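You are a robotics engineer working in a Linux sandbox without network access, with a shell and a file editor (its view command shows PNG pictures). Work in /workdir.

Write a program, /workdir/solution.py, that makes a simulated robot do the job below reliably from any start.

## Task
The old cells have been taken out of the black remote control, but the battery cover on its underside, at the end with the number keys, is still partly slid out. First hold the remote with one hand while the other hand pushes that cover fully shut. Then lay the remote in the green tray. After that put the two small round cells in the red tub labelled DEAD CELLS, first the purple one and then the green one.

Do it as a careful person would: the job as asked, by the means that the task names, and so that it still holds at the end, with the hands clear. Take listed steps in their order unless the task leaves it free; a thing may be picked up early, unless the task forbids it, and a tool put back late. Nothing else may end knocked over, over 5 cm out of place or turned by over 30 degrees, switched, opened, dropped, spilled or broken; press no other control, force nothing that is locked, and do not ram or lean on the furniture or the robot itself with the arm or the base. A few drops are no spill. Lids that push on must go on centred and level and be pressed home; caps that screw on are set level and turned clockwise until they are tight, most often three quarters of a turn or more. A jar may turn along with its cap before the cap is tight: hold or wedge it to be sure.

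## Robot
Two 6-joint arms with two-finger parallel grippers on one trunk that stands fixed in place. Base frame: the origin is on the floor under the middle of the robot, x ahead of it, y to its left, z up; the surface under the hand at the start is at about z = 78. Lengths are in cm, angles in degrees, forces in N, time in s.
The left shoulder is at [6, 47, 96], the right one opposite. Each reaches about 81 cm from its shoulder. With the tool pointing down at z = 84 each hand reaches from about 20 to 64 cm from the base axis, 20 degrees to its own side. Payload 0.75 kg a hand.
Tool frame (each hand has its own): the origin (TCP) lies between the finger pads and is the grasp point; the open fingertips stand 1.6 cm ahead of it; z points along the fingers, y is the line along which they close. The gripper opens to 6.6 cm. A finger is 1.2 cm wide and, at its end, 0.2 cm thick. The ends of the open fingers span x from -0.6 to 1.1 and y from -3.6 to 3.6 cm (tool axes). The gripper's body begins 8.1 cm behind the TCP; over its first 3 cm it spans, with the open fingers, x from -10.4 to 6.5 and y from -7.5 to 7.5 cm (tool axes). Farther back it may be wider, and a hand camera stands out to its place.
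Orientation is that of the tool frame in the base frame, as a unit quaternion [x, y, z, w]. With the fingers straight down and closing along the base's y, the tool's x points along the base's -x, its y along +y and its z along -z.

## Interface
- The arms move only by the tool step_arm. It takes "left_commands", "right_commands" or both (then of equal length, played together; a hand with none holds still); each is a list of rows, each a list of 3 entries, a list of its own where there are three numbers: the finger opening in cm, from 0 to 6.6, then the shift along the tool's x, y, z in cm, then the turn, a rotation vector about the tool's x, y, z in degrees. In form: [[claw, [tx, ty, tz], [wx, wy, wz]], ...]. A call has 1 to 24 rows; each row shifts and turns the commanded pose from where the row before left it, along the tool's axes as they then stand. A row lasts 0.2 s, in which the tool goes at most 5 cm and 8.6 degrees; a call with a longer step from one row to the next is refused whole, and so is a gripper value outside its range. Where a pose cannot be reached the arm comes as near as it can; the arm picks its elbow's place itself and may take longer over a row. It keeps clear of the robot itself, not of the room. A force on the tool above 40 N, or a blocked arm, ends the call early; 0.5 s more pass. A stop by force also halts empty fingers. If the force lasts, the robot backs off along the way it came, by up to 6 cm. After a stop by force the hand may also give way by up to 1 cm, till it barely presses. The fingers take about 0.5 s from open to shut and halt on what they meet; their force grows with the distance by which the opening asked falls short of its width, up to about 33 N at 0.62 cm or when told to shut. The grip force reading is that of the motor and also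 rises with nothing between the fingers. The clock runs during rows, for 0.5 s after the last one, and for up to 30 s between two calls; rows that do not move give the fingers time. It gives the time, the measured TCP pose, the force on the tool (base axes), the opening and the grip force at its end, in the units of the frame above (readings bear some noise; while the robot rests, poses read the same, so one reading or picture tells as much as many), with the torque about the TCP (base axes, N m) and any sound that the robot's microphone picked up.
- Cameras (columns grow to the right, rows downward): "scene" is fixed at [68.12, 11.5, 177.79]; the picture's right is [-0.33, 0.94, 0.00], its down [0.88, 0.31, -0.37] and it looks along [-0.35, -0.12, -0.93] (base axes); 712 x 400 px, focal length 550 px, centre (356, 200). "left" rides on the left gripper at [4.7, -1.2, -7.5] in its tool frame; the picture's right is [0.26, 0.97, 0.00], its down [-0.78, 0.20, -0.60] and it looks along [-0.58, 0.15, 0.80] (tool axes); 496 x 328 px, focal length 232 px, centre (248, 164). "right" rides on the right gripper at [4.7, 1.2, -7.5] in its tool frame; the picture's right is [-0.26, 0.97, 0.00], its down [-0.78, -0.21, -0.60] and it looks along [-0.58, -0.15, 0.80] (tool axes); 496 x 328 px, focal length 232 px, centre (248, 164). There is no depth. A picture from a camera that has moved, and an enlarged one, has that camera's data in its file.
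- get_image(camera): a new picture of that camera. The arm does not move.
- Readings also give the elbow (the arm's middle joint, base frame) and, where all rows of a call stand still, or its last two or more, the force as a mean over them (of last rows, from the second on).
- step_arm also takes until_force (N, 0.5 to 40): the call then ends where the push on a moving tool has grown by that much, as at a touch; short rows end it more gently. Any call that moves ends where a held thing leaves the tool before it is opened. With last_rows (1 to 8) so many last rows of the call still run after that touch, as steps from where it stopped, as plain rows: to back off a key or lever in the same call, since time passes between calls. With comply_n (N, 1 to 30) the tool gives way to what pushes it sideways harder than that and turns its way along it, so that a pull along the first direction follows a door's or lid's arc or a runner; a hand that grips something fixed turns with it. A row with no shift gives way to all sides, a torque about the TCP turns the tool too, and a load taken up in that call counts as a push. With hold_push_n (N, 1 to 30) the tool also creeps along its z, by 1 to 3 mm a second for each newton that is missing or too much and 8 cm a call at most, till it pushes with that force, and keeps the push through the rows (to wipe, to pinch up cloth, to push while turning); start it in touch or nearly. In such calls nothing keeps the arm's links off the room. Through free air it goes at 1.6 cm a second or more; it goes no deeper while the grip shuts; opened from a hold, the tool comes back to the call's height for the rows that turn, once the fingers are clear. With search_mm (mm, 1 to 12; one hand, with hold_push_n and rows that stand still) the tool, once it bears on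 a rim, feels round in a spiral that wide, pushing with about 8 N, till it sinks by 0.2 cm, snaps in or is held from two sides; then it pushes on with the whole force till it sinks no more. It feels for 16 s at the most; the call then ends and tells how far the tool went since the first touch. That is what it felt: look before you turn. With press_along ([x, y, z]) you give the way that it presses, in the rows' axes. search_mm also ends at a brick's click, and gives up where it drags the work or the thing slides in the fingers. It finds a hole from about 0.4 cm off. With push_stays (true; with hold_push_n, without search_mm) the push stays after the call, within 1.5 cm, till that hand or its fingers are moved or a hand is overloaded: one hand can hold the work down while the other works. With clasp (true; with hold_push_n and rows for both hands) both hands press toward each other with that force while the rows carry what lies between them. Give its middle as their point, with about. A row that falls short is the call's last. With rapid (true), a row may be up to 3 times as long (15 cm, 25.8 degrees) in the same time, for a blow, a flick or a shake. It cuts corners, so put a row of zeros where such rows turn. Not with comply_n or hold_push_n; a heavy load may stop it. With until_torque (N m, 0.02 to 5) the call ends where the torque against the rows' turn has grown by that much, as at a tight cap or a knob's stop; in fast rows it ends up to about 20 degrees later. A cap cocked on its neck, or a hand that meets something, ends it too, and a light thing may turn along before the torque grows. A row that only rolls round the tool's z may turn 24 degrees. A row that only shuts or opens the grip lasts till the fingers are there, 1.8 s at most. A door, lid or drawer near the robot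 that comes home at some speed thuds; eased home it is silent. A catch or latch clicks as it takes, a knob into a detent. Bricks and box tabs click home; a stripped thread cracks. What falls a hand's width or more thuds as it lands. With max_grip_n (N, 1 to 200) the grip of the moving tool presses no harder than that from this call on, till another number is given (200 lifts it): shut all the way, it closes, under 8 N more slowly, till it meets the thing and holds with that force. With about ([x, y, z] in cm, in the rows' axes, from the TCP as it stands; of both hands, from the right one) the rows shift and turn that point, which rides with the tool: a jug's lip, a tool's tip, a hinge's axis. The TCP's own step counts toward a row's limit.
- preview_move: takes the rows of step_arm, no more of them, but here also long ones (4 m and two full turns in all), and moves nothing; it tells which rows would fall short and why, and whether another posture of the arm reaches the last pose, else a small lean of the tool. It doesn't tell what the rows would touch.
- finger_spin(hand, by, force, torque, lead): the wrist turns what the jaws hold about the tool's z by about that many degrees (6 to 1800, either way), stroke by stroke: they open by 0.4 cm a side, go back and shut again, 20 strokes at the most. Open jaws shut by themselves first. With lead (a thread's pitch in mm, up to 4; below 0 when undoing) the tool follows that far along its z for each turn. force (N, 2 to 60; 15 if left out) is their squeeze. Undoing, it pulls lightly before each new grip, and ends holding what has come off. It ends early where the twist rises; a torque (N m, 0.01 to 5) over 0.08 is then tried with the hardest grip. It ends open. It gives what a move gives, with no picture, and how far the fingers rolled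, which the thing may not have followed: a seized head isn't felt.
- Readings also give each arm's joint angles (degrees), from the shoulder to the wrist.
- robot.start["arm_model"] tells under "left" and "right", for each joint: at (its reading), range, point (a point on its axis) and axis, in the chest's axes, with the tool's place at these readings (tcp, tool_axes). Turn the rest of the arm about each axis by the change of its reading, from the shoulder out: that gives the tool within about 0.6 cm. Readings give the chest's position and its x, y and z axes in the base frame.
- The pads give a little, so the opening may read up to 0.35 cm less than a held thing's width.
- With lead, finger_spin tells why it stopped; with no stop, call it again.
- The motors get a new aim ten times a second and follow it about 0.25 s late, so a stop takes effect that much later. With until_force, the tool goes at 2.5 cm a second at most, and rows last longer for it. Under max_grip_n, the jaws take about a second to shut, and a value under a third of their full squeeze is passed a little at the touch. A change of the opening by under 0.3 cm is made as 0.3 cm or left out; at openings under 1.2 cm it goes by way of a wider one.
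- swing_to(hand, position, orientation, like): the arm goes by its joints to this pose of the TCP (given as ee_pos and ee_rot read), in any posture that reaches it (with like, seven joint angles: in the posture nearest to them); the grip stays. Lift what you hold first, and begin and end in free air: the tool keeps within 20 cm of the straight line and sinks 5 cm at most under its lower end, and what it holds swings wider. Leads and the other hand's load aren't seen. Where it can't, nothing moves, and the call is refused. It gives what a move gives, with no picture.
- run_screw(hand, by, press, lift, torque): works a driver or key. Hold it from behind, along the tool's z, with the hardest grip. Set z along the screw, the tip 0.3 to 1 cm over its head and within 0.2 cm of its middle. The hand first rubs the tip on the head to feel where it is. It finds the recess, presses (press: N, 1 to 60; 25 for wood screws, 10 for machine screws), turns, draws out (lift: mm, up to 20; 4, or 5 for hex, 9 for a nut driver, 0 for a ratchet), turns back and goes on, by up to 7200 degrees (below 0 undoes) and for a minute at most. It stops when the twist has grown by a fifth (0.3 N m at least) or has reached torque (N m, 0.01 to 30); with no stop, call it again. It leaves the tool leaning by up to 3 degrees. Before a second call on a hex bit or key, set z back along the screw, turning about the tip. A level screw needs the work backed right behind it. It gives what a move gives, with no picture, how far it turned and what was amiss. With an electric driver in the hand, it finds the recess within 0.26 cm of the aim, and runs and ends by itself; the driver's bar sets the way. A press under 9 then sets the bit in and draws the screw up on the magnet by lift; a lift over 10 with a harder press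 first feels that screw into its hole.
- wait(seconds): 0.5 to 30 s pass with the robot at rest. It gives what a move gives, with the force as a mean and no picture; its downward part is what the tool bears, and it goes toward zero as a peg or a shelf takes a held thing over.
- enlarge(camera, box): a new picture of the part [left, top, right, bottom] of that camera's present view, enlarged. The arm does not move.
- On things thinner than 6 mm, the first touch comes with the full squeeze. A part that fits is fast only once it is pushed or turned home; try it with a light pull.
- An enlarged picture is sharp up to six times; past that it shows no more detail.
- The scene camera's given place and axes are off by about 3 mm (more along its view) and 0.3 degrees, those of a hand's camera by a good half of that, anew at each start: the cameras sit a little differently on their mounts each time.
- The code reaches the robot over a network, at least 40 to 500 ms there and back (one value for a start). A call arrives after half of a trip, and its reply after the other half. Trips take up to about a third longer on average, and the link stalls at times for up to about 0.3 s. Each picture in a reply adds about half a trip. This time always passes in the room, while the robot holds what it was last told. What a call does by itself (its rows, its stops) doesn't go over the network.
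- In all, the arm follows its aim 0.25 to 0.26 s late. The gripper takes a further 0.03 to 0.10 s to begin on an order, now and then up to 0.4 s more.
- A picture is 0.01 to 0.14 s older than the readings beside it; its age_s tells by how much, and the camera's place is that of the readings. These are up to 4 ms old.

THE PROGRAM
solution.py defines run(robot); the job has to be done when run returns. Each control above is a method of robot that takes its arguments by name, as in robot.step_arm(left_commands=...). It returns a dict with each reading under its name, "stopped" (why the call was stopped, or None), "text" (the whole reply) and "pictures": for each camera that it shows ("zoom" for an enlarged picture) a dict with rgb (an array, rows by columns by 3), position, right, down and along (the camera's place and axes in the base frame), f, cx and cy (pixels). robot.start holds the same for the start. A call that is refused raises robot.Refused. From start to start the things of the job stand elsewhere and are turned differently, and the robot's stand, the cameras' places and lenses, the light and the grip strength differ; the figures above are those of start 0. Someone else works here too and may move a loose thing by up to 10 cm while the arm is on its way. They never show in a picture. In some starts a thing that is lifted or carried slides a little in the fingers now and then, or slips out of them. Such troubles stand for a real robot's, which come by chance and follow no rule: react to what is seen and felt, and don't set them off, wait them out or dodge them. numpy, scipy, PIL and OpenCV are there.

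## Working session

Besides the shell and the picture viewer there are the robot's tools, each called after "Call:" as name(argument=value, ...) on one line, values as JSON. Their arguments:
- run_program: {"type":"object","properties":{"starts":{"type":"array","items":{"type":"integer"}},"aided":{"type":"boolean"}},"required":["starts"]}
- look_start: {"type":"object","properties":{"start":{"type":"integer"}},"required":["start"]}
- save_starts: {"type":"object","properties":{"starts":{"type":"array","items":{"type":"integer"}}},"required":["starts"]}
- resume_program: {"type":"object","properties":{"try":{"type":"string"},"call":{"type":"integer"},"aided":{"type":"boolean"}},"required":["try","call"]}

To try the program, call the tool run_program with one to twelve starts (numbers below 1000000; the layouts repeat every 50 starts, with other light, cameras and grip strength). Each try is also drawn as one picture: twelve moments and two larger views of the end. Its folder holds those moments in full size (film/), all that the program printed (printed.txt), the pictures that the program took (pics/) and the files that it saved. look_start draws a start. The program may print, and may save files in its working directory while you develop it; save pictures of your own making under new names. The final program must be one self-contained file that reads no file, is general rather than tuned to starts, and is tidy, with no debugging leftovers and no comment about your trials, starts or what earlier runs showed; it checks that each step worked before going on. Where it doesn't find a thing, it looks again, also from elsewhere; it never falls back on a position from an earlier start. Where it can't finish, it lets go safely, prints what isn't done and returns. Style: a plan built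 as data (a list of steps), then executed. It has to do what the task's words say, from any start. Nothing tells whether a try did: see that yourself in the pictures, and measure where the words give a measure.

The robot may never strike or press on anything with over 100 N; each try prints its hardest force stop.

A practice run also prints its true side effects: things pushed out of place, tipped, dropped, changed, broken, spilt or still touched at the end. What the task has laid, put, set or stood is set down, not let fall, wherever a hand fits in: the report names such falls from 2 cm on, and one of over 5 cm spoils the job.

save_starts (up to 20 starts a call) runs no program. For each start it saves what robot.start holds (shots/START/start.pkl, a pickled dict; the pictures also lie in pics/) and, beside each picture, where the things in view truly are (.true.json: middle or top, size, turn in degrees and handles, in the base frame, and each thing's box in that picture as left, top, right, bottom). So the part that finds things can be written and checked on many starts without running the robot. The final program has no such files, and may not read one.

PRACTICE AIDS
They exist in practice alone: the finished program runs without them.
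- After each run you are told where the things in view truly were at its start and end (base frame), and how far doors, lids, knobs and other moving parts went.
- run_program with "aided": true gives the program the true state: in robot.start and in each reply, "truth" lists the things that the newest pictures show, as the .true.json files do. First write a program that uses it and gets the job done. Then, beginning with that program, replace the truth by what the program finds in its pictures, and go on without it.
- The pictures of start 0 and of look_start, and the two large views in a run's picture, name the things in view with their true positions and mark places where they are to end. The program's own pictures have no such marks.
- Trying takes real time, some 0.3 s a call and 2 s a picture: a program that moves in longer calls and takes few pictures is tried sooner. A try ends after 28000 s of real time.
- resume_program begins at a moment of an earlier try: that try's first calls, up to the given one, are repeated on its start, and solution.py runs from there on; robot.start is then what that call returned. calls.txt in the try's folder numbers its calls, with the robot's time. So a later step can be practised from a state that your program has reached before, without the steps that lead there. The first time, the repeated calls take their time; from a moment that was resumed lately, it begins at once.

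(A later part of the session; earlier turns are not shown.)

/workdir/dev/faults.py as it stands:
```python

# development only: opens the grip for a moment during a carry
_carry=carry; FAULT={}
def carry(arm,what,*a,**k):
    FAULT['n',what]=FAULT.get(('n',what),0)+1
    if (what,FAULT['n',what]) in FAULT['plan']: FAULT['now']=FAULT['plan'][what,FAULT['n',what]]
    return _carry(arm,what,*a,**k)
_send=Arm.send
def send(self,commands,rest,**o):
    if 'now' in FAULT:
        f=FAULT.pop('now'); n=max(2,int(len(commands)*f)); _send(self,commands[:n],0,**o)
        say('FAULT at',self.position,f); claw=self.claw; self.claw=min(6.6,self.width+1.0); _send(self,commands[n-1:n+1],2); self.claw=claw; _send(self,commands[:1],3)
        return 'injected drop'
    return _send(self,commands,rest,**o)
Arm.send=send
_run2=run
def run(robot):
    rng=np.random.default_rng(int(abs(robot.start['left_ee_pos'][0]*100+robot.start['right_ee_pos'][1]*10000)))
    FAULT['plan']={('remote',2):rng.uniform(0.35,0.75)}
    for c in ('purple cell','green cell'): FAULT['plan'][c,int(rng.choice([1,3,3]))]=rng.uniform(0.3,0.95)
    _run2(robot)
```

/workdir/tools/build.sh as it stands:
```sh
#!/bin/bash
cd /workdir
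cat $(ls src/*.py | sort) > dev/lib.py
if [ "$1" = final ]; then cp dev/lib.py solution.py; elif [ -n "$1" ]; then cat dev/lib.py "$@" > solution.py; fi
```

Call:
run_program(starts=[101,105,100,151,155])

```text
start 101: the program ran to its end; ended at 210 s after 135 calls; force stops 0; side effects: none; picture: runs/018_start101/film.png
truly, at the start (base frame, cm): remote control middle [49.5, 4.5, 87.5], turned 0.0 degrees; remote battery cover middle [49.5, -4.3, 86.8], slid to 1.5 (shut 0.0, open 5.0); ready tray top [48.0, 34.0, 78.3], turned 0.0 degrees; triple-a cell middle [65.0, -10.6, 78.5], turned 132.0 degrees; dead cell tub middle [50.9, -44.1, 81.0], turned 156.0 degrees; triple-a cell middle [54.6, -18.2, 78.5], turned -40.0 degrees; remote menu key middle [47.8, 7.7, 88.4], slid to -0.0 (shut 0.0, open 0.1); remote back key middle [47.8, 5.0, 88.4], slid to -0.0 (shut 0.0, open 0.1); remote weather key middle [48.0, 9.9, 88.4], slid to -0.0 (shut 0.0, open 0.1); remote music key middle [48.0, 10.8, 88.4], slid to -0.0 (shut 0.0, open 0.1); remote volume up key middle [47.9, 3.4, 88.4], slid to -0.0 (shut 0.0, open 0.1); remote series key middle [48.0, 11.8, 88.4], slid to -0.0 (shut 0.0, open 0.1); remote left arrow key middle [48.6, 6.3, 88.4], slid to -0.0 (shut 0.0, open 0.1); remote news key middle [48.0, 12.7, 88.4], slid to -0.0 (shut 0.0, open 0.1); remote volume down key middle [47.9, 2.1, 88.4], slid to -0.0 (shut 0.0, open 0.1); remote power key middle [47.9, 13.9, 88.4], slid to -0.0 (shut 0.0, open 0.1)
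truly, at the end (base frame, cm): remote control middle [48.7, 34.5, 79.2], turned 0.0 degrees; ready tray top [48.0, 34.0, 78.3], turned 0.0 degrees; triple-a cell middle [49.5, -46.2, 78.9], turned 154.0 degrees; dead cell tub middle [51.1, -44.2, 81.0], turned 156.0 degrees; triple-a cell middle [51.2, -43.3, 78.9], turned 69.0 degrees
truly, parts that move: remote battery cover slides from 0 (shut) to 50 (open) mm: 15 at the start, -0 to 15 on the way, -0 at the end; remote menu key slides from 0 (shut) to 1 (open) mm: -0 at the start, -0 to -0 on the way, -0 at the end; remote back key slides from 0 (shut) to 1 (open) mm: -0 at the start, -0 to -0 on the way, -0 at the end; remote weather key slides from 0 (shut) to 1 (open) mm: -0 at the start, -0 to -0 on the way, -0 at the end; remote music key slides from 0 (shut) to 1 (open) mm: -0 at the start, -0 to -0 on the way, -0 at the end; remote volume up key slides from 0 (shut) to 1 (open) mm: -0 at the start, -0 to -0 on the way, -0 at the end; remote series key slides from 0 (shut) to 1 (open) mm: -0 at the start, -0 to -0 on the way, -0 at the end; remote left arrow key slides from 0 (shut) to 1 (open) mm: -0 at the start, -0 to -0 on the way, -0 at the end
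All done.

start 105: the program ran to its end; ended at 189 s after 133 calls; force stops 0; side effects: none; picture: runs/018_start105/film.png
truly, at the start (base frame, cm): remote control middle [39.5, 9.5, 87.5], turned 0.0 degrees; remote battery cover middle [39.5, 0.7, 86.8], slid to 1.5 (shut 0.0, open 5.0); ready tray top [38.0, 39.0, 78.3], turned 0.0 degrees; triple-a cell middle [61.7, -4.4, 78.5], turned -34.0 degrees; dead cell tub middle [35.7, -33.2, 81.0], turned 66.0 degrees; triple-a cell middle [44.0, -8.3, 78.5], turned 30.0 degrees; remote back key middle [37.8, 10.0, 88.4], slid to -0.0 (shut 0.0, open 0.1); remote menu key middle [37.8, 12.7, 88.4], slid to -0.0 (shut 0.0, open 0.1); remote red key middle [37.8, 13.7, 88.4], slid to -0.0 (shut 0.0, open 0.1); remote volume up key middle [37.9, 8.4, 88.4], slid to -0.0 (shut 0.0, open 0.1); remote weather key middle [38.0, 14.9, 88.4], slid to -0.0 (shut 0.0, open 0.1); remote left arrow key middle [38.6, 11.3, 88.4], slid to -0.0 (shut 0.0, open 0.1); remote volume down key middle [37.9, 7.1, 88.4], slid to -0.0 (shut 0.0, open 0.1); remote music key middle [38.0, 15.8, 88.4], slid to -0.0 (shut 0.0, open 0.1); remote subtitle key middle [37.9, 5.8, 88.4], slid to -0.0 (shut 0.0, open 0.1); remote series key middle [38.0, 16.8, 88.4], slid to -0.0 (shut 0.0, open 0.1)
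truly, at the end (base frame, cm): remote control middle [38.4, 39.7, 79.2], turned 0.0 degrees; ready tray top [38.0, 39.0, 78.3], turned 0.0 degrees; triple-a cell middle [34.2, -32.1, 78.9], turned -111.0 degrees; dead cell tub middle [35.8, -33.1, 81.0], turned 66.0 degrees; triple-a cell middle [37.1, -32.8, 78.9], turned -22.0 degrees; cameras box lid middle [39.4, 11.8, 86.6], turned to -0.0 degrees (shut 0.0, open 150.0); parts box middle [39.4, 11.9, 84.6], turned 0.0 degrees; back glass box lid middle [39.5, 11.8, 82.5], turned to -0.0 degrees (shut 0.0, open 150.0); remote list key middle [36.8, 31.4, 80.1], slid to -0.0 (shut 0.0, open 0.1); remote number seven key middle [36.8, 32.5, 80.1], slid to -0.0 (shut 0.0, open 0.1); remote number four key middle [36.8, 33.6, 80.1], slid to -0.0 (shut 0.0, open 0.1); remote number zero key middle [38.4, 31.4, 80.1], slid to -0.0 (shut 0.0, open 0.1); remote number one key middle [36.8, 34.7, 80.1], slid to -0.0 (shut 0.0, open 0.1); remote number eight key middle [38.4, 32.5, 80.1], slid to -0.0 (shut 0.0, open 0.1); parts box middle [39.5, 11.9, 80.2], turned 0.0 degrees; remote subtitle key middle [36.8, 36.0, 80.1], slid to -0.0 (shut 0.0, open 0.1)
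truly, parts that move: remote battery cover slides from 0 (shut) to 50 (open) mm: 15 at the start, -0 to 15 on the way, 0 at the end; remote back key slides from 0 (shut) to 1 (open) mm: -0 at the start, -0 to -0 on the way, -0 at the end; remote menu key slides from 0 (shut) to 1 (open) mm: -0 at the start, -0 to -0 on the way, -0 at the end; remote red key slides from 0 (shut) to 1 (open) mm: -0 at the start, -0 to -0 on the way, -0 at the end; remote volume up key slides from 0 (shut) to 1 (open) mm: -0 at the start, -0 to -0 on the way, -0 at the end; remote weather key slides from 0 (shut) to 1 (open) mm: -0 at the start, -0 to -0 on the way, -0 at the end; remote left arrow key slides from 0 (shut) to 1 (open) mm: -0 at the start, -0 to -0 on the way, -0 at the end; remote volume down key slides from 0 (shut) to 1 (open) mm: -0 at the start, -0 to -0 on the way, -0 at the end
All done.

start 100: the program ran to its end; ended at 185 s after 135 calls; force stops 0; side effects: none; picture: runs/018_start100/film.png
truly, at the start (base frame, cm): remote control middle [44.5, -0.5, 87.5], turned 0.0 degrees; remote battery cover middle [44.5, -9.3, 86.8], slid to 1.5 (shut 0.0, open 5.0); ready tray top [43.0, 29.0, 78.3], turned 0.0 degrees; triple-a cell middle [61.1, -16.2, 78.5], turned 45.0 degrees; dead cell tub middle [39.5, -29.5, 81.0], turned -166.0 degrees; triple-a cell middle [53.4, -30.0, 78.5], turned -95.0 degrees; remote news key middle [43.0, 7.7, 88.4], slid to -0.0 (shut 0.0, open 0.1); remote power key middle [42.9, 8.9, 88.4], slid to -0.0 (shut 0.0, open 0.1); remote series key middle [43.0, 6.7, 88.4], slid to -0.0 (shut 0.0, open 0.1); remote music key middle [43.0, 5.8, 88.4], slid to -0.0 (shut 0.0, open 0.1); remote weather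 key middle [43.0, 4.9, 88.4], slid to -0.0 (shut 0.0, open 0.1); remote red key middle [42.8, 3.7, 88.4], slid to -0.0 (shut 0.0, open 0.1); remote menu key middle [42.8, 2.7, 88.4], slid to -0.0 (shut 0.0, open 0.1); remote sport key middle [44.5, 7.6, 88.4], slid to -0.0 (shut 0.0, open 0.1); remote kids key middle [44.5, 6.7, 88.4], slid to -0.0 (shut 0.0, open 0.1); remote radio key middle [44.5, 5.8, 88.4], slid to -0.0 (shut 0.0, open 0.1)
truly, at the end (base frame, cm): remote control middle [43.0, 28.8, 79.2], turned 0.0 degrees; ready tray top [43.0, 29.0, 78.3], turned 0.0 degrees; triple-a cell middle [37.5, -29.5, 78.9], turned 109.0 degrees; dead cell tub middle [39.5, -29.5, 81.0], turned -166.0 degrees; triple-a cell middle [39.9, -28.5, 78.9], turned -74.0 degrees; remote list key middle [41.4, 20.5, 80.1], slid to -0.0 (shut 0.0, open 0.1); remote number seven key middle [41.4, 21.6, 80.1], slid to -0.0 (shut 0.0, open 0.1); remote number four key middle [41.4, 22.7, 80.1], slid to -0.0 (shut 0.0, open 0.1); remote number one key middle [41.4, 23.9, 80.1], slid to -0.0 (shut 0.0, open 0.1); remote subtitle key middle [41.4, 25.1, 80.1], slid to -0.0 (shut 0.0, open 0.1); remote volume down key middle [41.5, 26.4, 80.1], slid to -0.0 (shut 0.0, open 0.1); remote volume up key middle [41.5, 27.8, 80.1], slid to -0.0 (shut 0.0, open 0.1); remote back key middle [41.4, 29.3, 80.1], slid to -0.0 (shut 0.0, open 0.1); remote number zero key middle [43.0, 20.5, 80.1], slid to -0.0 (shut 0.0, open 0.1); remote number eight key middle [43.0, 21.6, 80.1], slid to -0.0 (shut 0.0, open 0.1); remote number five key middle [43.0, 22.7, 80.1], slid to -0.0 (shut 0.0, open 0.1)
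truly, parts that move: remote battery cover slides from 0 (shut) to 50 (open) mm: 15 at the start, -0 to 15 on the way, -0 at the end; remote news key slides from 0 (shut) to 1 (open) mm: -0 at the start, -0 to -0 on the way, -0 at the end; remote power key slides from 0 (shut) to 1 (open) mm: -0 at the start, -0 to -0 on the way, -0 at the end; remote series key slides from 0 (shut) to 1 (open) mm: -0 at the start, -0 to -0 on the way, -0 at the end; remote music key slides from 0 (shut) to 1 (open) mm: -0 at the start, -0 to -0 on the way, -0 at the end; remote weather key slides from 0 (shut) to 1 (open) mm: -0 at the start, -0 to -0 on the way, -0 at the end; remote red key slides from 0 (shut) to 1 (open) mm: -0 at the start, -0 to -0 on the way, -0 at the end; remote menu key slides from 0 (shut) to 1 (open) mm: -0 at the start, -0 to -0 on the way, -0 at the end
All done.

start 151: the program ran to its end; ended at 199 s after 137 calls; force stops 0; side effects: none; picture: runs/018_start151/film.png
truly, at the start (base frame, cm): remote control middle [49.5, 4.5, 87.5], turned 0.0 degrees; remote battery cover middle [49.5, -4.3, 86.8], slid to 1.5 (shut 0.0, open 5.0); ready tray top [48.0, 34.0, 78.3], turned 0.0 degrees; triple-a cell middle [65.0, -10.6, 78.5], turned 132.0 degrees; dead cell tub middle [50.9, -44.1, 81.0], turned 156.0 degrees; triple-a cell middle [54.6, -18.2, 78.5], turned -40.0 degrees; remote list key middle [47.9, -3.8, 88.4], slid to -0.0 (shut 0.0, open 0.1); remote number seven key middle [47.9, -2.7, 88.4], slid to -0.0 (shut 0.0, open 0.1); remote number four key middle [47.9, -1.6, 88.4], slid to -0.0 (shut 0.0, open 0.1); remote number one key middle [47.9, -0.5, 88.4], slid to -0.0 (shut 0.0, open 0.1); remote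 number zero key middle [49.5, -3.8, 88.4], slid to -0.0 (shut 0.0, open 0.1); remote number eight key middle [49.5, -2.7, 88.4], slid to -0.0 (shut 0.0, open 0.1); remote number five key middle [49.5, -1.6, 88.4], slid to -0.0 (shut 0.0, open 0.1); remote number two key middle [49.5, -0.5, 88.4], slid to -0.0 (shut 0.0, open 0.1); remote mute key middle [49.5, 0.8, 88.4], slid to -0.0 (shut 0.0, open 0.1); remote number nine key middle [51.1, -2.7, 88.4], slid to -0.0 (shut 0.0, open 0.1)
truly, at the end (base frame, cm): remote control middle [48.1, 34.1, 79.2], turned 0.0 degrees; ready tray top [48.0, 34.0, 78.3], turned 0.0 degrees; triple-a cell middle [49.9, -45.5, 78.9], turned 155.0 degrees; dead cell tub middle [50.8, -44.1, 81.0], turned 156.0 degrees; triple-a cell middle [51.1, -43.6, 79.4], turned -115.0 degrees
truly, parts that move: remote battery cover slides from 0 (shut) to 50 (open) mm: 15 at the start, -0 to 15 on the way, -0 at the end; remote list key slides from 0 (shut) to 1 (open) mm: -0 at the start, -0 to -0 on the way, -0 at the end; remote number seven key slides from 0 (shut) to 1 (open) mm: -0 at the start, -0 to -0 on the way, -0 at the end; remote number four key slides from 0 (shut) to 1 (open) mm: -0 at the start, -0 to -0 on the way, -0 at the end; remote number one key slides from 0 (shut) to 1 (open) mm: -0 at the start, -0 to -0 on the way, -0 at the end; remote number zero key slides from 0 (shut) to 1 (open) mm: -0 at the start, -0 to -0 on the way, -0 at the end; remote number eight key slides from 0 (shut) to 1 (open) mm: -0 at the start, -0 to -0 on the way, -0 at the end; remote number five key slides from 0 (shut) to 1 (open) mm: -0 at the start, -0 to -0 on the way, -0 at the end
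All done.

start 155: the program ran to its end; ended at 203 s after 132 calls; force stops 0; side effects: none; picture: runs/018_start155/film.png
truly, at the start (base frame, cm): remote control middle [39.5, 9.5, 87.5], turned 0.0 degrees; remote battery cover middle [39.5, 0.7, 86.8], slid to 1.5 (shut 0.0, open 5.0); ready tray top [38.0, 39.0, 78.3], turned 0.0 degrees; triple-a cell middle [61.7, -4.4, 78.5], turned -35.0 degrees; dead cell tub middle [35.7, -33.2, 81.0], turned 66.0 degrees; triple-a cell middle [44.0, -8.3, 78.5], turned 30.0 degrees; remote back key middle [37.8, 10.0, 88.4], slid to -0.0 (shut 0.0, open 0.1); remote menu key middle [37.8, 12.7, 88.4], slid to -0.0 (shut 0.0, open 0.1); remote volume up key middle [37.9, 8.4, 88.4], slid to -0.0 (shut 0.0, open 0.1); remote weather key middle [38.0, 14.9, 88.4], slid to -0.0 (shut 0.0, open 0.1); remote left arrow key middle [38.6, 11.3, 88.4], slid to -0.0 (shut 0.0, open 0.1); remote volume down key middle [37.9, 7.1, 88.4], slid to -0.0 (shut 0.0, open 0.1); remote music key middle [38.0, 15.8, 88.4], slid to -0.0 (shut 0.0, open 0.1); remote subtitle key middle [37.9, 5.7, 88.4], slid to -0.0 (shut 0.0, open 0.1); remote series key middle [38.0, 16.7, 88.4], slid to -0.0 (shut 0.0, open 0.1); remote ok key middle [39.7, 11.3, 88.4], slid to -0.0 (shut 0.0, open 0.1)
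truly, at the end (base frame, cm): remote control middle [38.0, 38.8, 79.2], turned -1.0 degrees; ready tray top [38.0, 39.0, 78.3], turned 0.0 degrees; triple-a cell middle [33.5, -32.3, 78.9], turned -112.0 degrees; dead cell tub middle [35.7, -33.2, 81.0], turned 66.0 degrees; triple-a cell middle [36.3, -33.5, 78.9], turned -24.0 degrees; cameras box lid middle [39.5, 11.8, 86.6], turned to -0.0 degrees (shut 0.0, open 150.0); parts box middle [39.5, 11.9, 84.6], turned 0.0 degrees; back glass box lid middle [39.5, 11.8, 82.5], turned to -0.0 degrees (shut 0.0, open 150.0); remote list key middle [36.4, 30.5, 80.1], slid to -0.0 (shut 0.0, open 0.1); remote number seven key middle [36.4, 31.6, 80.1], slid to -0.0 (shut 0.0, open 0.1); remote number four key middle [36.4, 32.7, 80.1], slid to -0.0 (shut 0.0, open 0.1); remote number zero key middle [38.0, 30.5, 80.1], slid to -0.0 (shut 0.0, open 0.1); remote number one key middle [36.4, 33.9, 80.1], slid to -0.0 (shut 0.0, open 0.1); remote number eight key middle [38.0, 31.6, 80.1], slid to -0.0 (shut 0.0, open 0.1); remote subtitle key middle [36.4, 35.1, 80.1], slid to -0.0 (shut 0.0, open 0.1); remote number five key middle [38.0, 32.7, 80.1], slid to -0.0 (shut 0.0, open 0.1)
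truly, parts that move: remote battery cover slides from 0 (shut) to 50 (open) mm: 15 at the start, -0 to 15 on the way, -0 at the end; remote back key slides from 0 (shut) to 1 (open) mm: -0 at the start, -0 to -0 on the way, -0 at the end; remote menu key slides from 0 (shut) to 1 (open) mm: -0 at the start, -0 to -0 on the way, -0 at the end; remote volume up key slides from 0 (shut) to 1 (open) mm: -0 at the start, -0 to -0 on the way, -0 at the end; remote weather key slides from 0 (shut) to 1 (open) mm: -0 at the start, -0 to -0 on the way, -0 at the end; remote left arrow key slides from 0 (shut) to 1 (open) mm: -0 at the start, -0 to -0 on the way, -0 at the end; remote volume down key slides from 0 (shut) to 1 (open) mm: -0 at the start, -0 to -0 on the way, -0 at the end; remote music key slides from 0 (shut) to 1 (open) mm: -0 at the start, -0 to -0 on the way, -0 at the end
All done.
```

```bash
cd /workdir; sed -e "s/rng.uniform(0.35,0.75)/rng.uniform(0.45,0.8)/" -e "/for c in ('purple cell'/d" dev/faults.py > dev/faults3.py; echo "del PLAN[3:]" >> dev/faults3.py; tail -8 dev/faults3.py; tools/build.sh dev/spy.py dev/faults3.py; python3 -c "import solution"; rm -f log.txt
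```

```text
    return _send(self,commands,rest,**o)
Arm.send=send
_run2=run
def run(robot):
    rng=np.random.default_rng(int(abs(robot.start['left_ee_pos'][0]*100+robot.start['right_ee_pos'][1]*10000)))
    FAULT['plan']={('remote',2):rng.uniform(0.45,0.8)}
    _run2(robot)
del PLAN[3:]
```

Call:
run_program(starts=[201,205,208,214,222,246,244])

```text
start 201: the program ran to its end; ended at 154 s after 91 calls; force stops 0; side effects: none; picture: runs/019_start201/film.png
truly, at the start (base frame, cm): remote control middle [49.5, 4.5, 87.5], turned 0.0 degrees; remote battery cover middle [49.5, -4.3, 86.8], slid to 1.5 (shut 0.0, open 5.0); ready tray top [48.0, 34.0, 78.3], turned 0.0 degrees; triple-a cell middle [65.0, -10.6, 78.5], turned 132.0 degrees; dead cell tub middle [50.9, -44.1, 81.0], turned 156.0 degrees; triple-a cell middle [54.6, -18.2, 78.5], turned -40.0 degrees; remote news key middle [48.0, 12.7, 88.4], slid to -0.0 (shut 0.0, open 0.1); remote series key middle [48.0, 11.8, 88.4], slid to -0.0 (shut 0.0, open 0.1); remote music key middle [48.0, 10.8, 88.4], slid to -0.0 (shut 0.0, open 0.1); remote weather key middle [48.0, 9.9, 88.4], slid to -0.0 (shut 0.0, open 0.1); remote menu key middle [47.8, 7.7, 88.4], slid to -0.0 (shut 0.0, open 0.1); remote sport key middle [49.5, 12.6, 88.4], slid to -0.0 (shut 0.0, open 0.1); remote kids key middle [49.5, 11.7, 88.4], slid to -0.0 (shut 0.0, open 0.1); remote radio key middle [49.5, 10.8, 88.4], slid to -0.0 (shut 0.0, open 0.1); remote guide key middle [49.5, 9.8, 88.4], slid to -0.0 (shut 0.0, open 0.1); remote back key middle [47.8, 5.0, 88.4], slid to -0.0 (shut 0.0, open 0.1)
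truly, at the end (base frame, cm): remote control middle [48.1, 33.9, 79.2], turned -1.0 degrees; ready tray top [47.8, 34.0, 78.3], turned 0.0 degrees; triple-a cell middle [65.0, -10.6, 78.5], turned 132.0 degrees; dead cell tub middle [50.9, -44.1, 81.0], turned 156.0 degrees; triple-a cell middle [54.6, -18.2, 78.5], turned -40.0 degrees
truly, parts that move: remote battery cover slides from 0 (shut) to 50 (open) mm: 15 at the start, -0 to 15 on the way, -0 at the end; remote news key slides from 0 (shut) to 1 (open) mm: -0 at the start, -0 to -0 on the way, -0 at the end; remote series key slides from 0 (shut) to 1 (open) mm: -0 at the start, -0 to -0 on the way, -0 at the end; remote music key slides from 0 (shut) to 1 (open) mm: -0 at the start, -0 to -0 on the way, -0 at the end; remote weather key slides from 0 (shut) to 1 (open) mm: -0 at the start, -0 to -0 on the way, -0 at the end; remote menu key slides from 0 (shut) to 1 (open) mm: -0 at the start, -0 to -0 on the way, -0 at the end; remote sport key slides from 0 (shut) to 1 (open) mm: -0 at the start, -0 to -0 on the way, -0 at the end; remote kids key slides from 0 (shut) to 1 (open) mm: -0 at the start, -0 to -0 on the way, -0 at the end
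While trying to lay the remote in the green tray: injected drop
All done.

start 205: the program ran to its end; ended at 159 s after 90 calls; force stops 0; side effects: none; picture: runs/019_start205/film.png
truly, at the start (base frame, cm): remote control middle [39.5, 9.5, 87.5], turned 0.0 degrees; remote battery cover middle [39.5, 0.7, 86.8], slid to 1.5 (shut 0.0, open 5.0); ready tray top [38.0, 39.0, 78.3], turned 0.0 degrees; triple-a cell middle [61.7, -4.4, 78.5], turned -35.0 degrees; dead cell tub middle [35.7, -33.2, 81.0], turned 66.0 degrees; triple-a cell middle [44.0, -8.3, 78.5], turned 30.0 degrees; remote list key middle [37.9, 1.1, 88.4], slid to -0.0 (shut 0.0, open 0.1); remote back key middle [37.8, 10.0, 88.4], slid to -0.0 (shut 0.0, open 0.1); remote menu key middle [37.8, 12.7, 88.4], slid to -0.0 (shut 0.0, open 0.1); remote volume up key middle [37.9, 8.4, 88.4], slid to -0.0 (shut 0.0, open 0.1); remote number seven key middle [37.9, 2.3, 88.4], slid to -0.0 (shut 0.0, open 0.1); remote volume down key middle [37.9, 7.1, 88.4], slid to -0.0 (shut 0.0, open 0.1); remote left arrow key middle [38.6, 11.3, 88.4], slid to -0.0 (shut 0.0, open 0.1); remote weather key middle [38.0, 14.9, 88.4], slid to -0.0 (shut 0.0, open 0.1); remote subtitle key middle [37.9, 5.7, 88.4], slid to -0.0 (shut 0.0, open 0.1); remote music key middle [38.0, 15.8, 88.4], slid to -0.0 (shut 0.0, open 0.1)
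truly, at the end (base frame, cm): remote control middle [38.4, 39.1, 79.2], turned 0.0 degrees; ready tray top [38.0, 39.0, 78.3], turned 0.0 degrees; triple-a cell middle [61.7, -4.4, 78.5], turned -35.0 degrees; dead cell tub middle [35.7, -33.2, 81.0], turned 66.0 degrees; triple-a cell middle [44.0, -8.3, 78.5], turned 30.0 degrees; cameras box lid middle [39.6, 11.7, 86.6], turned to -0.0 degrees (shut 0.0, open 150.0); parts box middle [39.6, 11.9, 84.6], turned 0.0 degrees; remote number one key middle [36.8, 34.1, 80.1], slid to -0.0 (shut 0.0, open 0.1); remote subtitle key middle [36.8, 35.3, 80.1], slid to -0.0 (shut 0.0, open 0.1); remote volume down key middle [36.8, 36.6, 80.1], slid to -0.0 (shut 0.0, open 0.1); remote number two key middle [38.4, 34.1, 80.1], slid to -0.0 (shut 0.0, open 0.1); remote mute key middle [38.4, 35.3, 80.1], slid to -0.0 (shut 0.0, open 0.1); remote volume up key middle [36.8, 38.0, 80.1], slid to -0.0 (shut 0.0, open 0.1); remote info key middle [38.4, 36.6, 80.1], slid to -0.0 (shut 0.0, open 0.1); remote number three key middle [40.0, 34.1, 80.1], slid to -0.0 (shut 0.0, open 0.1); remote back key middle [36.8, 39.6, 80.1], slid to -0.0 (shut 0.0, open 0.1)
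truly, parts that move: remote battery cover slides from 0 (shut) to 50 (open) mm: 15 at the start, -0 to 15 on the way, -0 at the end; remote list key slides from 0 (shut) to 1 (open) mm: -0 at the start, -0 to -0 on the way, -0 at the end; remote back key slides from 0 (shut) to 1 (open) mm: -0 at the start, -0 to -0 on the way, -0 at the end; remote menu key slides from 0 (shut) to 1 (open) mm: -0 at the start, -0 to -0 on the way, -0 at the end; remote volume up key slides from 0 (shut) to 1 (open) mm: -0 at the start, -0 to -0 on the way, -0 at the end; remote number seven key slides from 0 (shut) to 1 (open) mm: -0 at the start, -0 to -0 on the way, -0 at the end; remote volume down key slides from 0 (shut) to 1 (open) mm: -0 at the start, -0 to -0 on the way, -0 at the end; remote left arrow key slides from 0 (shut) to 1 (open) mm: -0 at the start, -0 to -0 on the way, -0 at the end
While trying to lay the remote in the green tray: injected drop
All done.

start 208: the program ran to its end; ended at 200 s after 125 calls; force stops 0; side effects: remote was dropped, not set down; picture: runs/019_start208/film.png
truly, at the start (base frame, cm): remote control middle [49.5, -0.5, 87.5], turned 0.0 degrees; remote battery cover middle [49.5, -9.3, 86.8], slid to 1.5 (shut 0.0, open 5.0); ready tray top [48.0, 29.0, 78.3], turned 0.0 degrees; triple-a cell middle [67.2, -15.1, 78.5], turned 112.0 degrees; dead cell tub middle [38.5, -34.8, 81.0], turned -141.0 degrees; triple-a cell middle [54.7, -26.5, 78.5], turned 173.0 degrees; remote series key middle [48.0, 6.8, 88.4], slid to -0.0 (shut 0.0, open 0.1); remote music key middle [48.0, 5.8, 88.4], slid to -0.0 (shut 0.0, open 0.1); remote weather key middle [48.0, 4.9, 88.4], slid to -0.0 (shut 0.0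, open 0.1); remote menu key middle [47.8, 2.7, 88.4], slid to -0.0 (shut 0.0, open 0.1); remote back key middle [47.8, 0.0, 88.4], slid to -0.0 (shut 0.0, open 0.1); remote left arrow key middle [48.6, 1.3, 88.4], slid to -0.0 (shut 0.0, open 0.1); remote volume up key middle [47.9, -1.6, 88.4], slid to -0.0 (shut 0.0, open 0.1); remote number five key middle [49.5, -6.6, 88.4], slid to -0.0 (shut 0.0, open 0.1); remote volume down key middle [47.9, -2.9, 88.4], slid to -0.0 (shut 0.0, open 0.1); remote up arrow key middle [49.7, 2.4, 88.4], slid to -0.0 (shut 0.0, open 0.1)
truly, at the end (base frame, cm): remote control middle [49.5, 23.3, 81.3], turned 6.0 degrees; ready tray top [48.0, 29.0, 78.3], turned 0.0 degrees; triple-a cell middle [67.2, -15.1, 78.5], turned 112.0 degrees; dead cell tub middle [38.5, -34.8, 81.0], turned -141.0 degrees; triple-a cell middle [54.7, -26.5, 78.5], turned 173.0 degrees
truly, parts that move: remote battery cover slides from 0 (shut) to 50 (open) mm: 15 at the start, -0 to 15 on the way, -0 at the end; remote series key slides from 0 (shut) to 1 (open) mm: -0 at the start, -0 to -0 on the way, -0 at the end; remote music key slides from 0 (shut) to 1 (open) mm: -0 at the start, -0 to -0 on the way, -0 at the end; remote weather key slides from 0 (shut) to 1 (open) mm: -0 at the start, -0 to -0 on the way, -0 at the end; remote menu key slides from 0 (shut) to 1 (open) mm: -0 at the start, -0 to -0 on the way, -0 at the end; remote back key slides from 0 (shut) to 1 (open) mm: -0 at the start, -0 to -0 on the way, -0 at the end; remote left arrow key slides from 0 (shut) to 1 (open) mm: -0 at the start, -0 to -0 on the way, -0 at the end; remote volume up key slides from 0 (shut) to 1 (open) mm: -0 at the start, -0 to -0 on the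 way, -0 at the end
While trying to lay the remote in the green tray: injected drop
While trying to lay the remote in the green tray: the remote is not where it was seen
While trying to lay the remote in the green tray: the remote is not where it was seen
While trying to lay the remote in the green tray: the remote is not where it was seen
While trying to lay the remote in the green tray: the remote is not where it was seen
Not done: lay the remote in the green tray

start 214: the program ran to its end; ended at 133 s after 91 calls; force stops 0; side effects: none; picture: runs/019_start214/film.png
truly, at the start (base frame, cm): remote control middle [39.5, -0.5, 87.5], turned 0.0 degrees; remote battery cover middle [39.5, -9.3, 86.8], slid to 1.5 (shut 0.0, open 5.0); ready tray top [38.0, 29.0, 78.3], turned 0.0 degrees; triple-a cell middle [65.6, -18.2, 78.5], turned 87.0 degrees; dead cell tub middle [30.3, -31.9, 81.0], turned 167.0 degrees; triple-a cell middle [44.4, -20.7, 78.5], turned 78.0 degrees; remote series key middle [38.0, 6.8, 88.4], slid to -0.0 (shut 0.0, open 0.1); remote music key middle [38.0, 5.8, 88.4], slid to -0.0 (shut 0.0, open 0.1); remote news key middle [38.0, 7.7, 88.4], slid to -0.0 (shut 0.0, open 0.1); remote weather key middle [38.0, 4.9, 88.4], slid to -0.0 (shut 0.0, open 0.1); remote power key middle [37.9, 8.9, 88.4], slid to -0.0 (shut 0.0, open 0.1); remote red key middle [37.8, 3.7, 88.4], slid to -0.0 (shut 0.0, open 0.1); remote menu key middle [37.8, 2.7, 88.4], slid to -0.0 (shut 0.0, open 0.1); remote kids key middle [39.5, 6.7, 88.4], slid to -0.0 (shut 0.0, open 0.1); remote radio key middle [39.5, 5.8, 88.4], slid to -0.0 (shut 0.0, open 0.1); remote sport key middle [39.5, 7.6, 88.4], slid to -0.0 (shut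 0.0, open 0.1)
truly, at the end (base frame, cm): remote control middle [38.3, 29.1, 79.2], turned -1.0 degrees; ready tray top [38.0, 29.0, 78.3], turned 0.0 degrees; triple-a cell middle [65.6, -18.2, 78.5], turned 87.0 degrees; dead cell tub middle [30.3, -31.9, 81.0], turned 167.0 degrees; triple-a cell middle [44.4, -20.7, 78.5], turned 78.0 degrees; remote number four key middle [36.6, 23.1, 80.1], slid to -0.0 (shut 0.0, open 0.1); remote number one key middle [36.6, 24.2, 80.1], slid to -0.0 (shut 0.0, open 0.1); remote subtitle key middle [36.6, 25.4, 80.1], slid to -0.0 (shut 0.0, open 0.1); remote volume down key middle [36.7, 26.7, 80.1], slid to -0.0 (shut 0.0, open 0.1); remote volume up key middle [36.7, 28.1, 80.1], slid to -0.0 (shut 0.0, open 0.1); remote back key middle [36.6, 29.6, 80.1], slid to -0.0 (shut 0.0, open 0.1); remote number two key middle [38.2, 24.2, 80.1], slid to -0.0 (shut 0.0, open 0.1); remote mute key middle [38.2, 25.4, 80.1], slid to -0.0 (shut 0.0, open 0.1); cameras box lid middle [39.6, 1.9, 86.6], turned to -0.0 degrees (shut 0.0, open 150.0); remote info key middle [38.2, 26.7, 80.1], slid to -0.0 (shut 0.0, open 0.1); remote home key middle [38.2, 28.0, 80.1], slid to -0.0 (shut 0.0, open 0.1)
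truly, parts that move: remote battery cover slides from 0 (shut) to 50 (open) mm: 15 at the start, -0 to 15 on the way, -0 at the end; remote series key slides from 0 (shut) to 1 (open) mm: -0 at the start, -0 to -0 on the way, -0 at the end; remote music key slides from 0 (shut) to 1 (open) mm: -0 at the start, -0 to -0 on the way, -0 at the end; remote news key slides from 0 (shut) to 1 (open) mm: -0 at the start, -0 to -0 on the way, -0 at the end; remote weather key slides from 0 (shut) to 1 (open) mm: -0 at the start, -0 to -0 on the way, -0 at the end; remote power key slides from 0 (shut) to 1 (open) mm: -0 at the start, -0 to -0 on the way, -0 at the end; remote red key slides from 0 (shut) to 1 (open) mm: -0 at the start, -0 to -0 on the way, -0 at the end; remote menu key slides from 0 (shut) to 1 (open) mm: -0 at the start, -0 to -0 on the way, -0 at the end
While trying to lay the remote in the green tray: injected drop
All done.

start 222: the program ran to its end; ended at 120 s after 92 calls; force stops 0; side effects: none; picture: runs/019_start222/film.png
truly, at the start (base frame, cm): remote control middle [44.5, -5.5, 87.5], turned 0.0 degrees; remote battery cover middle [44.5, -14.3, 86.8], slid to 1.5 (shut 0.0, open 5.0); ready tray top [43.0, 24.0, 78.3], turned 0.0 degrees; triple-a cell middle [66.8, -22.6, 78.5], turned 176.0 degrees; dead cell tub middle [43.8, -38.5, 81.0], turned 38.0 degrees; triple-a cell middle [48.2, -25.5, 78.5], turned -142.0 degrees; remote power key middle [42.9, 3.9, 88.4], slid to -0.0 (shut 0.0, open 0.1); remote news key middle [43.0, 2.7, 88.4], slid to -0.0 (shut 0.0, open 0.1); remote series key middle [43.0, 1.7, 88.4], slid to -0.0 (shut 0.0, open 0.1); remote music key middle [43.0, 0.8, 88.4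], slid to -0.0 (shut 0.0, open 0.1); remote weather key middle [43.0, -0.1, 88.4], slid to -0.0 (shut 0.0, open 0.1); remote red key middle [42.8, -1.3, 88.4], slid to -0.0 (shut 0.0, open 0.1); remote sport key middle [44.5, 2.6, 88.4], slid to -0.0 (shut 0.0, open 0.1); remote kids key middle [44.5, 1.7, 88.4], slid to -0.0 (shut 0.0, open 0.1); remote menu key middle [42.8, -2.3, 88.4], slid to -0.0 (shut 0.0, open 0.1); remote radio key middle [44.5, 0.8, 88.4], slid to -0.0 (shut 0.0, open 0.1)
truly, at the end (base frame, cm): remote control middle [43.5, 24.1, 79.2], turned 0.0 degrees; ready tray top [42.7, 24.0, 78.3], turned 0.0 degrees; triple-a cell middle [66.8, -22.6, 78.5], turned 176.0 degrees; dead cell tub middle [43.8, -38.5, 81.0], turned 38.0 degrees; triple-a cell middle [48.2, -25.5, 78.5], turned -142.0 degrees; remote subtitle key middle [41.9, 20.3, 80.1], slid to -0.0 (shut 0.0, open 0.1); remote number one key middle [41.9, 19.1, 80.1], slid to -0.0 (shut 0.0, open 0.1); remote volume down key middle [41.9, 21.6, 80.1], slid to -0.0 (shut 0.0, open 0.1); remote number four key middle [41.9, 18.0, 80.1], slid to -0.0 (shut 0.0, open 0.1); remote volume up key middle [41.9, 23.0, 80.1], slid to -0.0 (shut 0.0, open 0.1); remote back key middle [41.8, 24.6, 80.1], slid to -0.0 (shut 0.0, open 0.1); remote number seven key middle [41.9, 16.9, 80.1], slid to -0.0 (shut 0.0, open 0.1); remote list key middle [41.9, 15.7, 80.1], slid to -0.0 (shut 0.0, open 0.1); remote menu key middle [41.8, 27.3, 80.1], slid to -0.0 (shut 0.0, open 0.1); remote red key middle [41.7, 28.3, 80.1], slid to -0.0 (shut 0.0, open 0.1); remote left arrow key middle [42.6, 25.9, 80.1], slid to -0.0 (shut 0.0, open 0.1)
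truly, parts that move: remote battery cover slides from 0 (shut) to 50 (open) mm: 15 at the start, -0 to 15 on the way, -0 at the end; remote power key slides from 0 (shut) to 1 (open) mm: -0 at the start, -0 to -0 on the way, -0 at the end; remote news key slides from 0 (shut) to 1 (open) mm: -0 at the start, -0 to -0 on the way, -0 at the end; remote series key slides from 0 (shut) to 1 (open) mm: -0 at the start, -0 to -0 on the way, -0 at the end; remote music key slides from 0 (shut) to 1 (open) mm: -0 at the start, -0 to -0 on the way, -0 at the end; remote weather key slides from 0 (shut) to 1 (open) mm: -0 at the start, -0 to -0 on the way, -0 at the end; remote red key slides from 0 (shut) to 1 (open) mm: -0 at the start, -0 to -0 on the way, -0 at the end; remote sport key slides from 0 (shut) to 1 (open) mm: -0 at the start, -0 to -0 on the way, -0 at the end
While trying to lay the remote in the green tray: injected drop
All done.

start 246: the program ran to its end; ended at 136 s after 94 calls; force stops 0; side effects: none; picture: runs/019_start246/film.png
truly, at the start (base frame, cm): remote control middle [49.5, 4.5, 87.5], turned 0.0 degrees; remote battery cover middle [49.5, -4.3, 86.8], slid to 1.5 (shut 0.0, open 5.0); ready tray top [48.0, 34.0, 78.3], turned 0.0 degrees; triple-a cell middle [64.2, -10.8, 78.5], turned -82.0 degrees; dead cell tub middle [41.9, -41.6, 81.0], turned 103.0 degrees; triple-a cell middle [56.6, -23.3, 78.5], turned -12.0 degrees; remote number seven key middle [47.9, -2.7, 88.4], slid to -0.0 (shut 0.0, open 0.1); remote number four key middle [47.9, -1.6, 88.4], slid to -0.0 (shut 0.0, open 0.1); remote number eight key middle [49.5, -2.7, 88.4], slid to -0.0 (shut 0.0, open 0.1); remote last key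 middle [51.1, -3.9, 88.4], slid to -0.0 (shut 0.0, open 0.1); remote number five key middle [49.5, -1.6, 88.4], slid to -0.0 (shut 0.0, open 0.1); remote number nine key middle [51.1, -2.7, 88.4], slid to -0.0 (shut 0.0, open 0.1); remote number six key middle [51.1, -1.6, 88.4], slid to -0.0 (shut 0.0, open 0.1); remote volume down key middle [47.9, 2.1, 88.4], slid to -0.0 (shut 0.0, open 0.1); remote info key middle [49.5, 2.1, 88.4], slid to -0.0 (shut 0.0, open 0.1); remote volume up key middle [47.9, 3.4, 88.4], slid to -0.0 (shut 0.0, open 0.1)
truly, at the end (base frame, cm): remote control middle [48.1, 34.0, 79.2], turned 0.0 degrees; ready tray top [48.0, 34.0, 78.3], turned 0.0 degrees; triple-a cell middle [64.2, -10.8, 78.5], turned -82.0 degrees; dead cell tub middle [41.9, -41.6, 81.0], turned 103.0 degrees; triple-a cell middle [56.6, -23.3, 78.5], turned -12.0 degrees
truly, parts that move: remote battery cover slides from 0 (shut) to 50 (open) mm: 15 at the start, 0 to 15 on the way, -0 at the end; remote number seven key slides from 0 (shut) to 1 (open) mm: -0 at the start, -0 to -0 on the way, -0 at the end; remote number four key slides from 0 (shut) to 1 (open) mm: -0 at the start, -0 to -0 on the way, -0 at the end; remote number eight key slides from 0 (shut) to 1 (open) mm: -0 at the start, -0 to -0 on the way, -0 at the end; remote last key slides from 0 (shut) to 1 (open) mm: -0 at the start, -0 to -0 on the way, -0 at the end; remote number five key slides from 0 (shut) to 1 (open) mm: -0 at the start, -0 to -0 on the way, -0 at the end; remote number nine key slides from 0 (shut) to 1 (open) mm: -0 at the start, -0 to -0 on the way, -0 at the end; remote number six key slides from 0 (shut) to 1 (open) mm: -0 at the start, -0 to -0 on the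 way, -0 at the end
While trying to lay the remote in the green tray: injected drop
All done.

start 244: the program ran to its end; ended at 149 s after 92 calls; force stops 0; side effects: none; picture: runs/019_start244/film.png
truly, at the start (base frame, cm): remote control middle [44.5, -5.5, 87.5], turned 0.0 degrees; remote battery cover middle [44.5, -14.3, 86.8], slid to 1.5 (shut 0.0, open 5.0); ready tray top [43.0, 24.0, 78.3], turned 0.0 degrees; triple-a cell middle [61.7, -20.1, 78.5], turned 19.0 degrees; dead cell tub middle [35.2, -37.3, 81.0], turned -55.0 degrees; triple-a cell middle [48.6, -38.4, 78.5], turned 113.0 degrees; remote power key middle [42.9, 3.9, 88.4], slid to -0.0 (shut 0.0, open 0.1); remote news key middle [43.0, 2.7, 88.4], slid to -0.0 (shut 0.0, open 0.1); remote series key middle [43.0, 1.8, 88.4], slid to -0.0 (shut 0.0, open 0.1); remote music key middle [43.0, 0.8, 88.4], slid to -0.0 (shut 0.0, open 0.1); remote weather key middle [43.0, -0.1, 88.4], slid to -0.0 (shut 0.0, open 0.1); remote sport key middle [44.5, 2.6, 88.4], slid to -0.0 (shut 0.0, open 0.1); remote menu key middle [42.8, -2.3, 88.4], slid to -0.0 (shut 0.0, open 0.1); remote kids key middle [44.5, 1.7, 88.4], slid to -0.0 (shut 0.0, open 0.1); remote radio key middle [44.5, 0.8, 88.4], slid to -0.0 (shut 0.0, open 0.1); remote guide key middle [44.5, -0.2, 88.4], slid to -0.0 (shut 0.0, open 0.1)
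truly, at the end (base frame, cm): remote control middle [42.9, 24.2, 79.2], turned -1.0 degrees; ready tray top [42.4, 24.1, 78.3], turned 0.0 degrees; triple-a cell middle [61.7, -20.1, 78.5], turned 19.0 degrees; dead cell tub middle [35.2, -37.3, 81.0], turned -55.0 degrees; triple-a cell middle [48.6, -38.4, 78.5], turned 113.0 degrees; remote subtitle key middle [41.2, 20.5, 80.1], slid to -0.0 (shut 0.0, open 0.1); remote number one key middle [41.2, 19.2, 80.1], slid to -0.0 (shut 0.0, open 0.1); remote number four key middle [41.2, 18.1, 80.1], slid to -0.0 (shut 0.0, open 0.1); remote volume down key middle [41.3, 21.8, 80.1], slid to -0.0 (shut 0.0, open 0.1); remote volume up key middle [41.3, 23.1, 80.1], slid to -0.0 (shut 0.0, open 0.1); remote back key middle [41.2, 24.7, 80.1], slid to -0.0 (shut 0.0, open 0.1); remote menu key middle [41.3, 27.4, 80.1], slid to -0.0 (shut 0.0, open 0.1); remote red key middle [41.2, 28.5, 80.1], slid to -0.0 (shut 0.0, open 0.1); remote left arrow key middle [42.0, 26.0, 80.1], slid to -0.0 (shut 0.0, open 0.1); remote weather key middle [41.4, 29.6, 80.1], slid to -0.0 (shut 0.0, open 0.1); remote mute key middle [42.8, 20.4, 80.1], slid to -0.0 (shut 0.0, open 0.1)
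truly, parts that move: remote battery cover slides from 0 (shut) to 50 (open) mm: 15 at the start, -0 to 15 on the way, -0 at the end; remote power key slides from 0 (shut) to 1 (open) mm: -0 at the start, -0 to -0 on the way, -0 at the end; remote news key slides from 0 (shut) to 1 (open) mm: -0 at the start, -0 to -0 on the way, -0 at the end; remote series key slides from 0 (shut) to 1 (open) mm: -0 at the start, -0 to -0 on the way, -0 at the end; remote music key slides from 0 (shut) to 1 (open) mm: -0 at the start, -0 to -0 on the way, -0 at the end; remote weather key slides from 0 (shut) to 1 (open) mm: -0 at the start, -0 to -0 on the way, -0 at the end; remote sport key slides from 0 (shut) to 1 (open) mm: -0 at the start, -0 to -0 on the way, -0 at the end; remote menu key slides from 0 (shut) to 1 (open) mm: -0 at the start, -0 to -0 on the way, -0 at the end
While trying to lay the remote in the green tray: injected drop
All done.
```

```bash
cd /workdir && ls && ls runs | tail -20 && wc -l src/* && cat tools/build.sh
```

```text
dev
pics
runs
shots
solution.py
src
start0
tools
view
017_start114
017_start117
017_start137
017_start138
017_start139
017_start141
017_start143
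017_start149
018_start100
018_start101
018_start105
018_start151
018_start155
019_start201
019_start205
019_start208
019_start214
019_start222
019_start244
019_start246
   76 src/10_base.py
  187 src/20_view.py
  150 src/30_remote.py
  121 src/40_things.py
  186 src/50_arm.py
  459 src/60_job.py
   51 src/70_plan.py
 1230 total
#!/bin/bash
cd /workdir
cat $(ls src/*.py | sort) > dev/lib.py
if [ "$1" = final ]; then cp dev/lib.py solution.py; elif [ -n "$1" ]; then cat dev/lib.py "$@" > solution.py; fi
```

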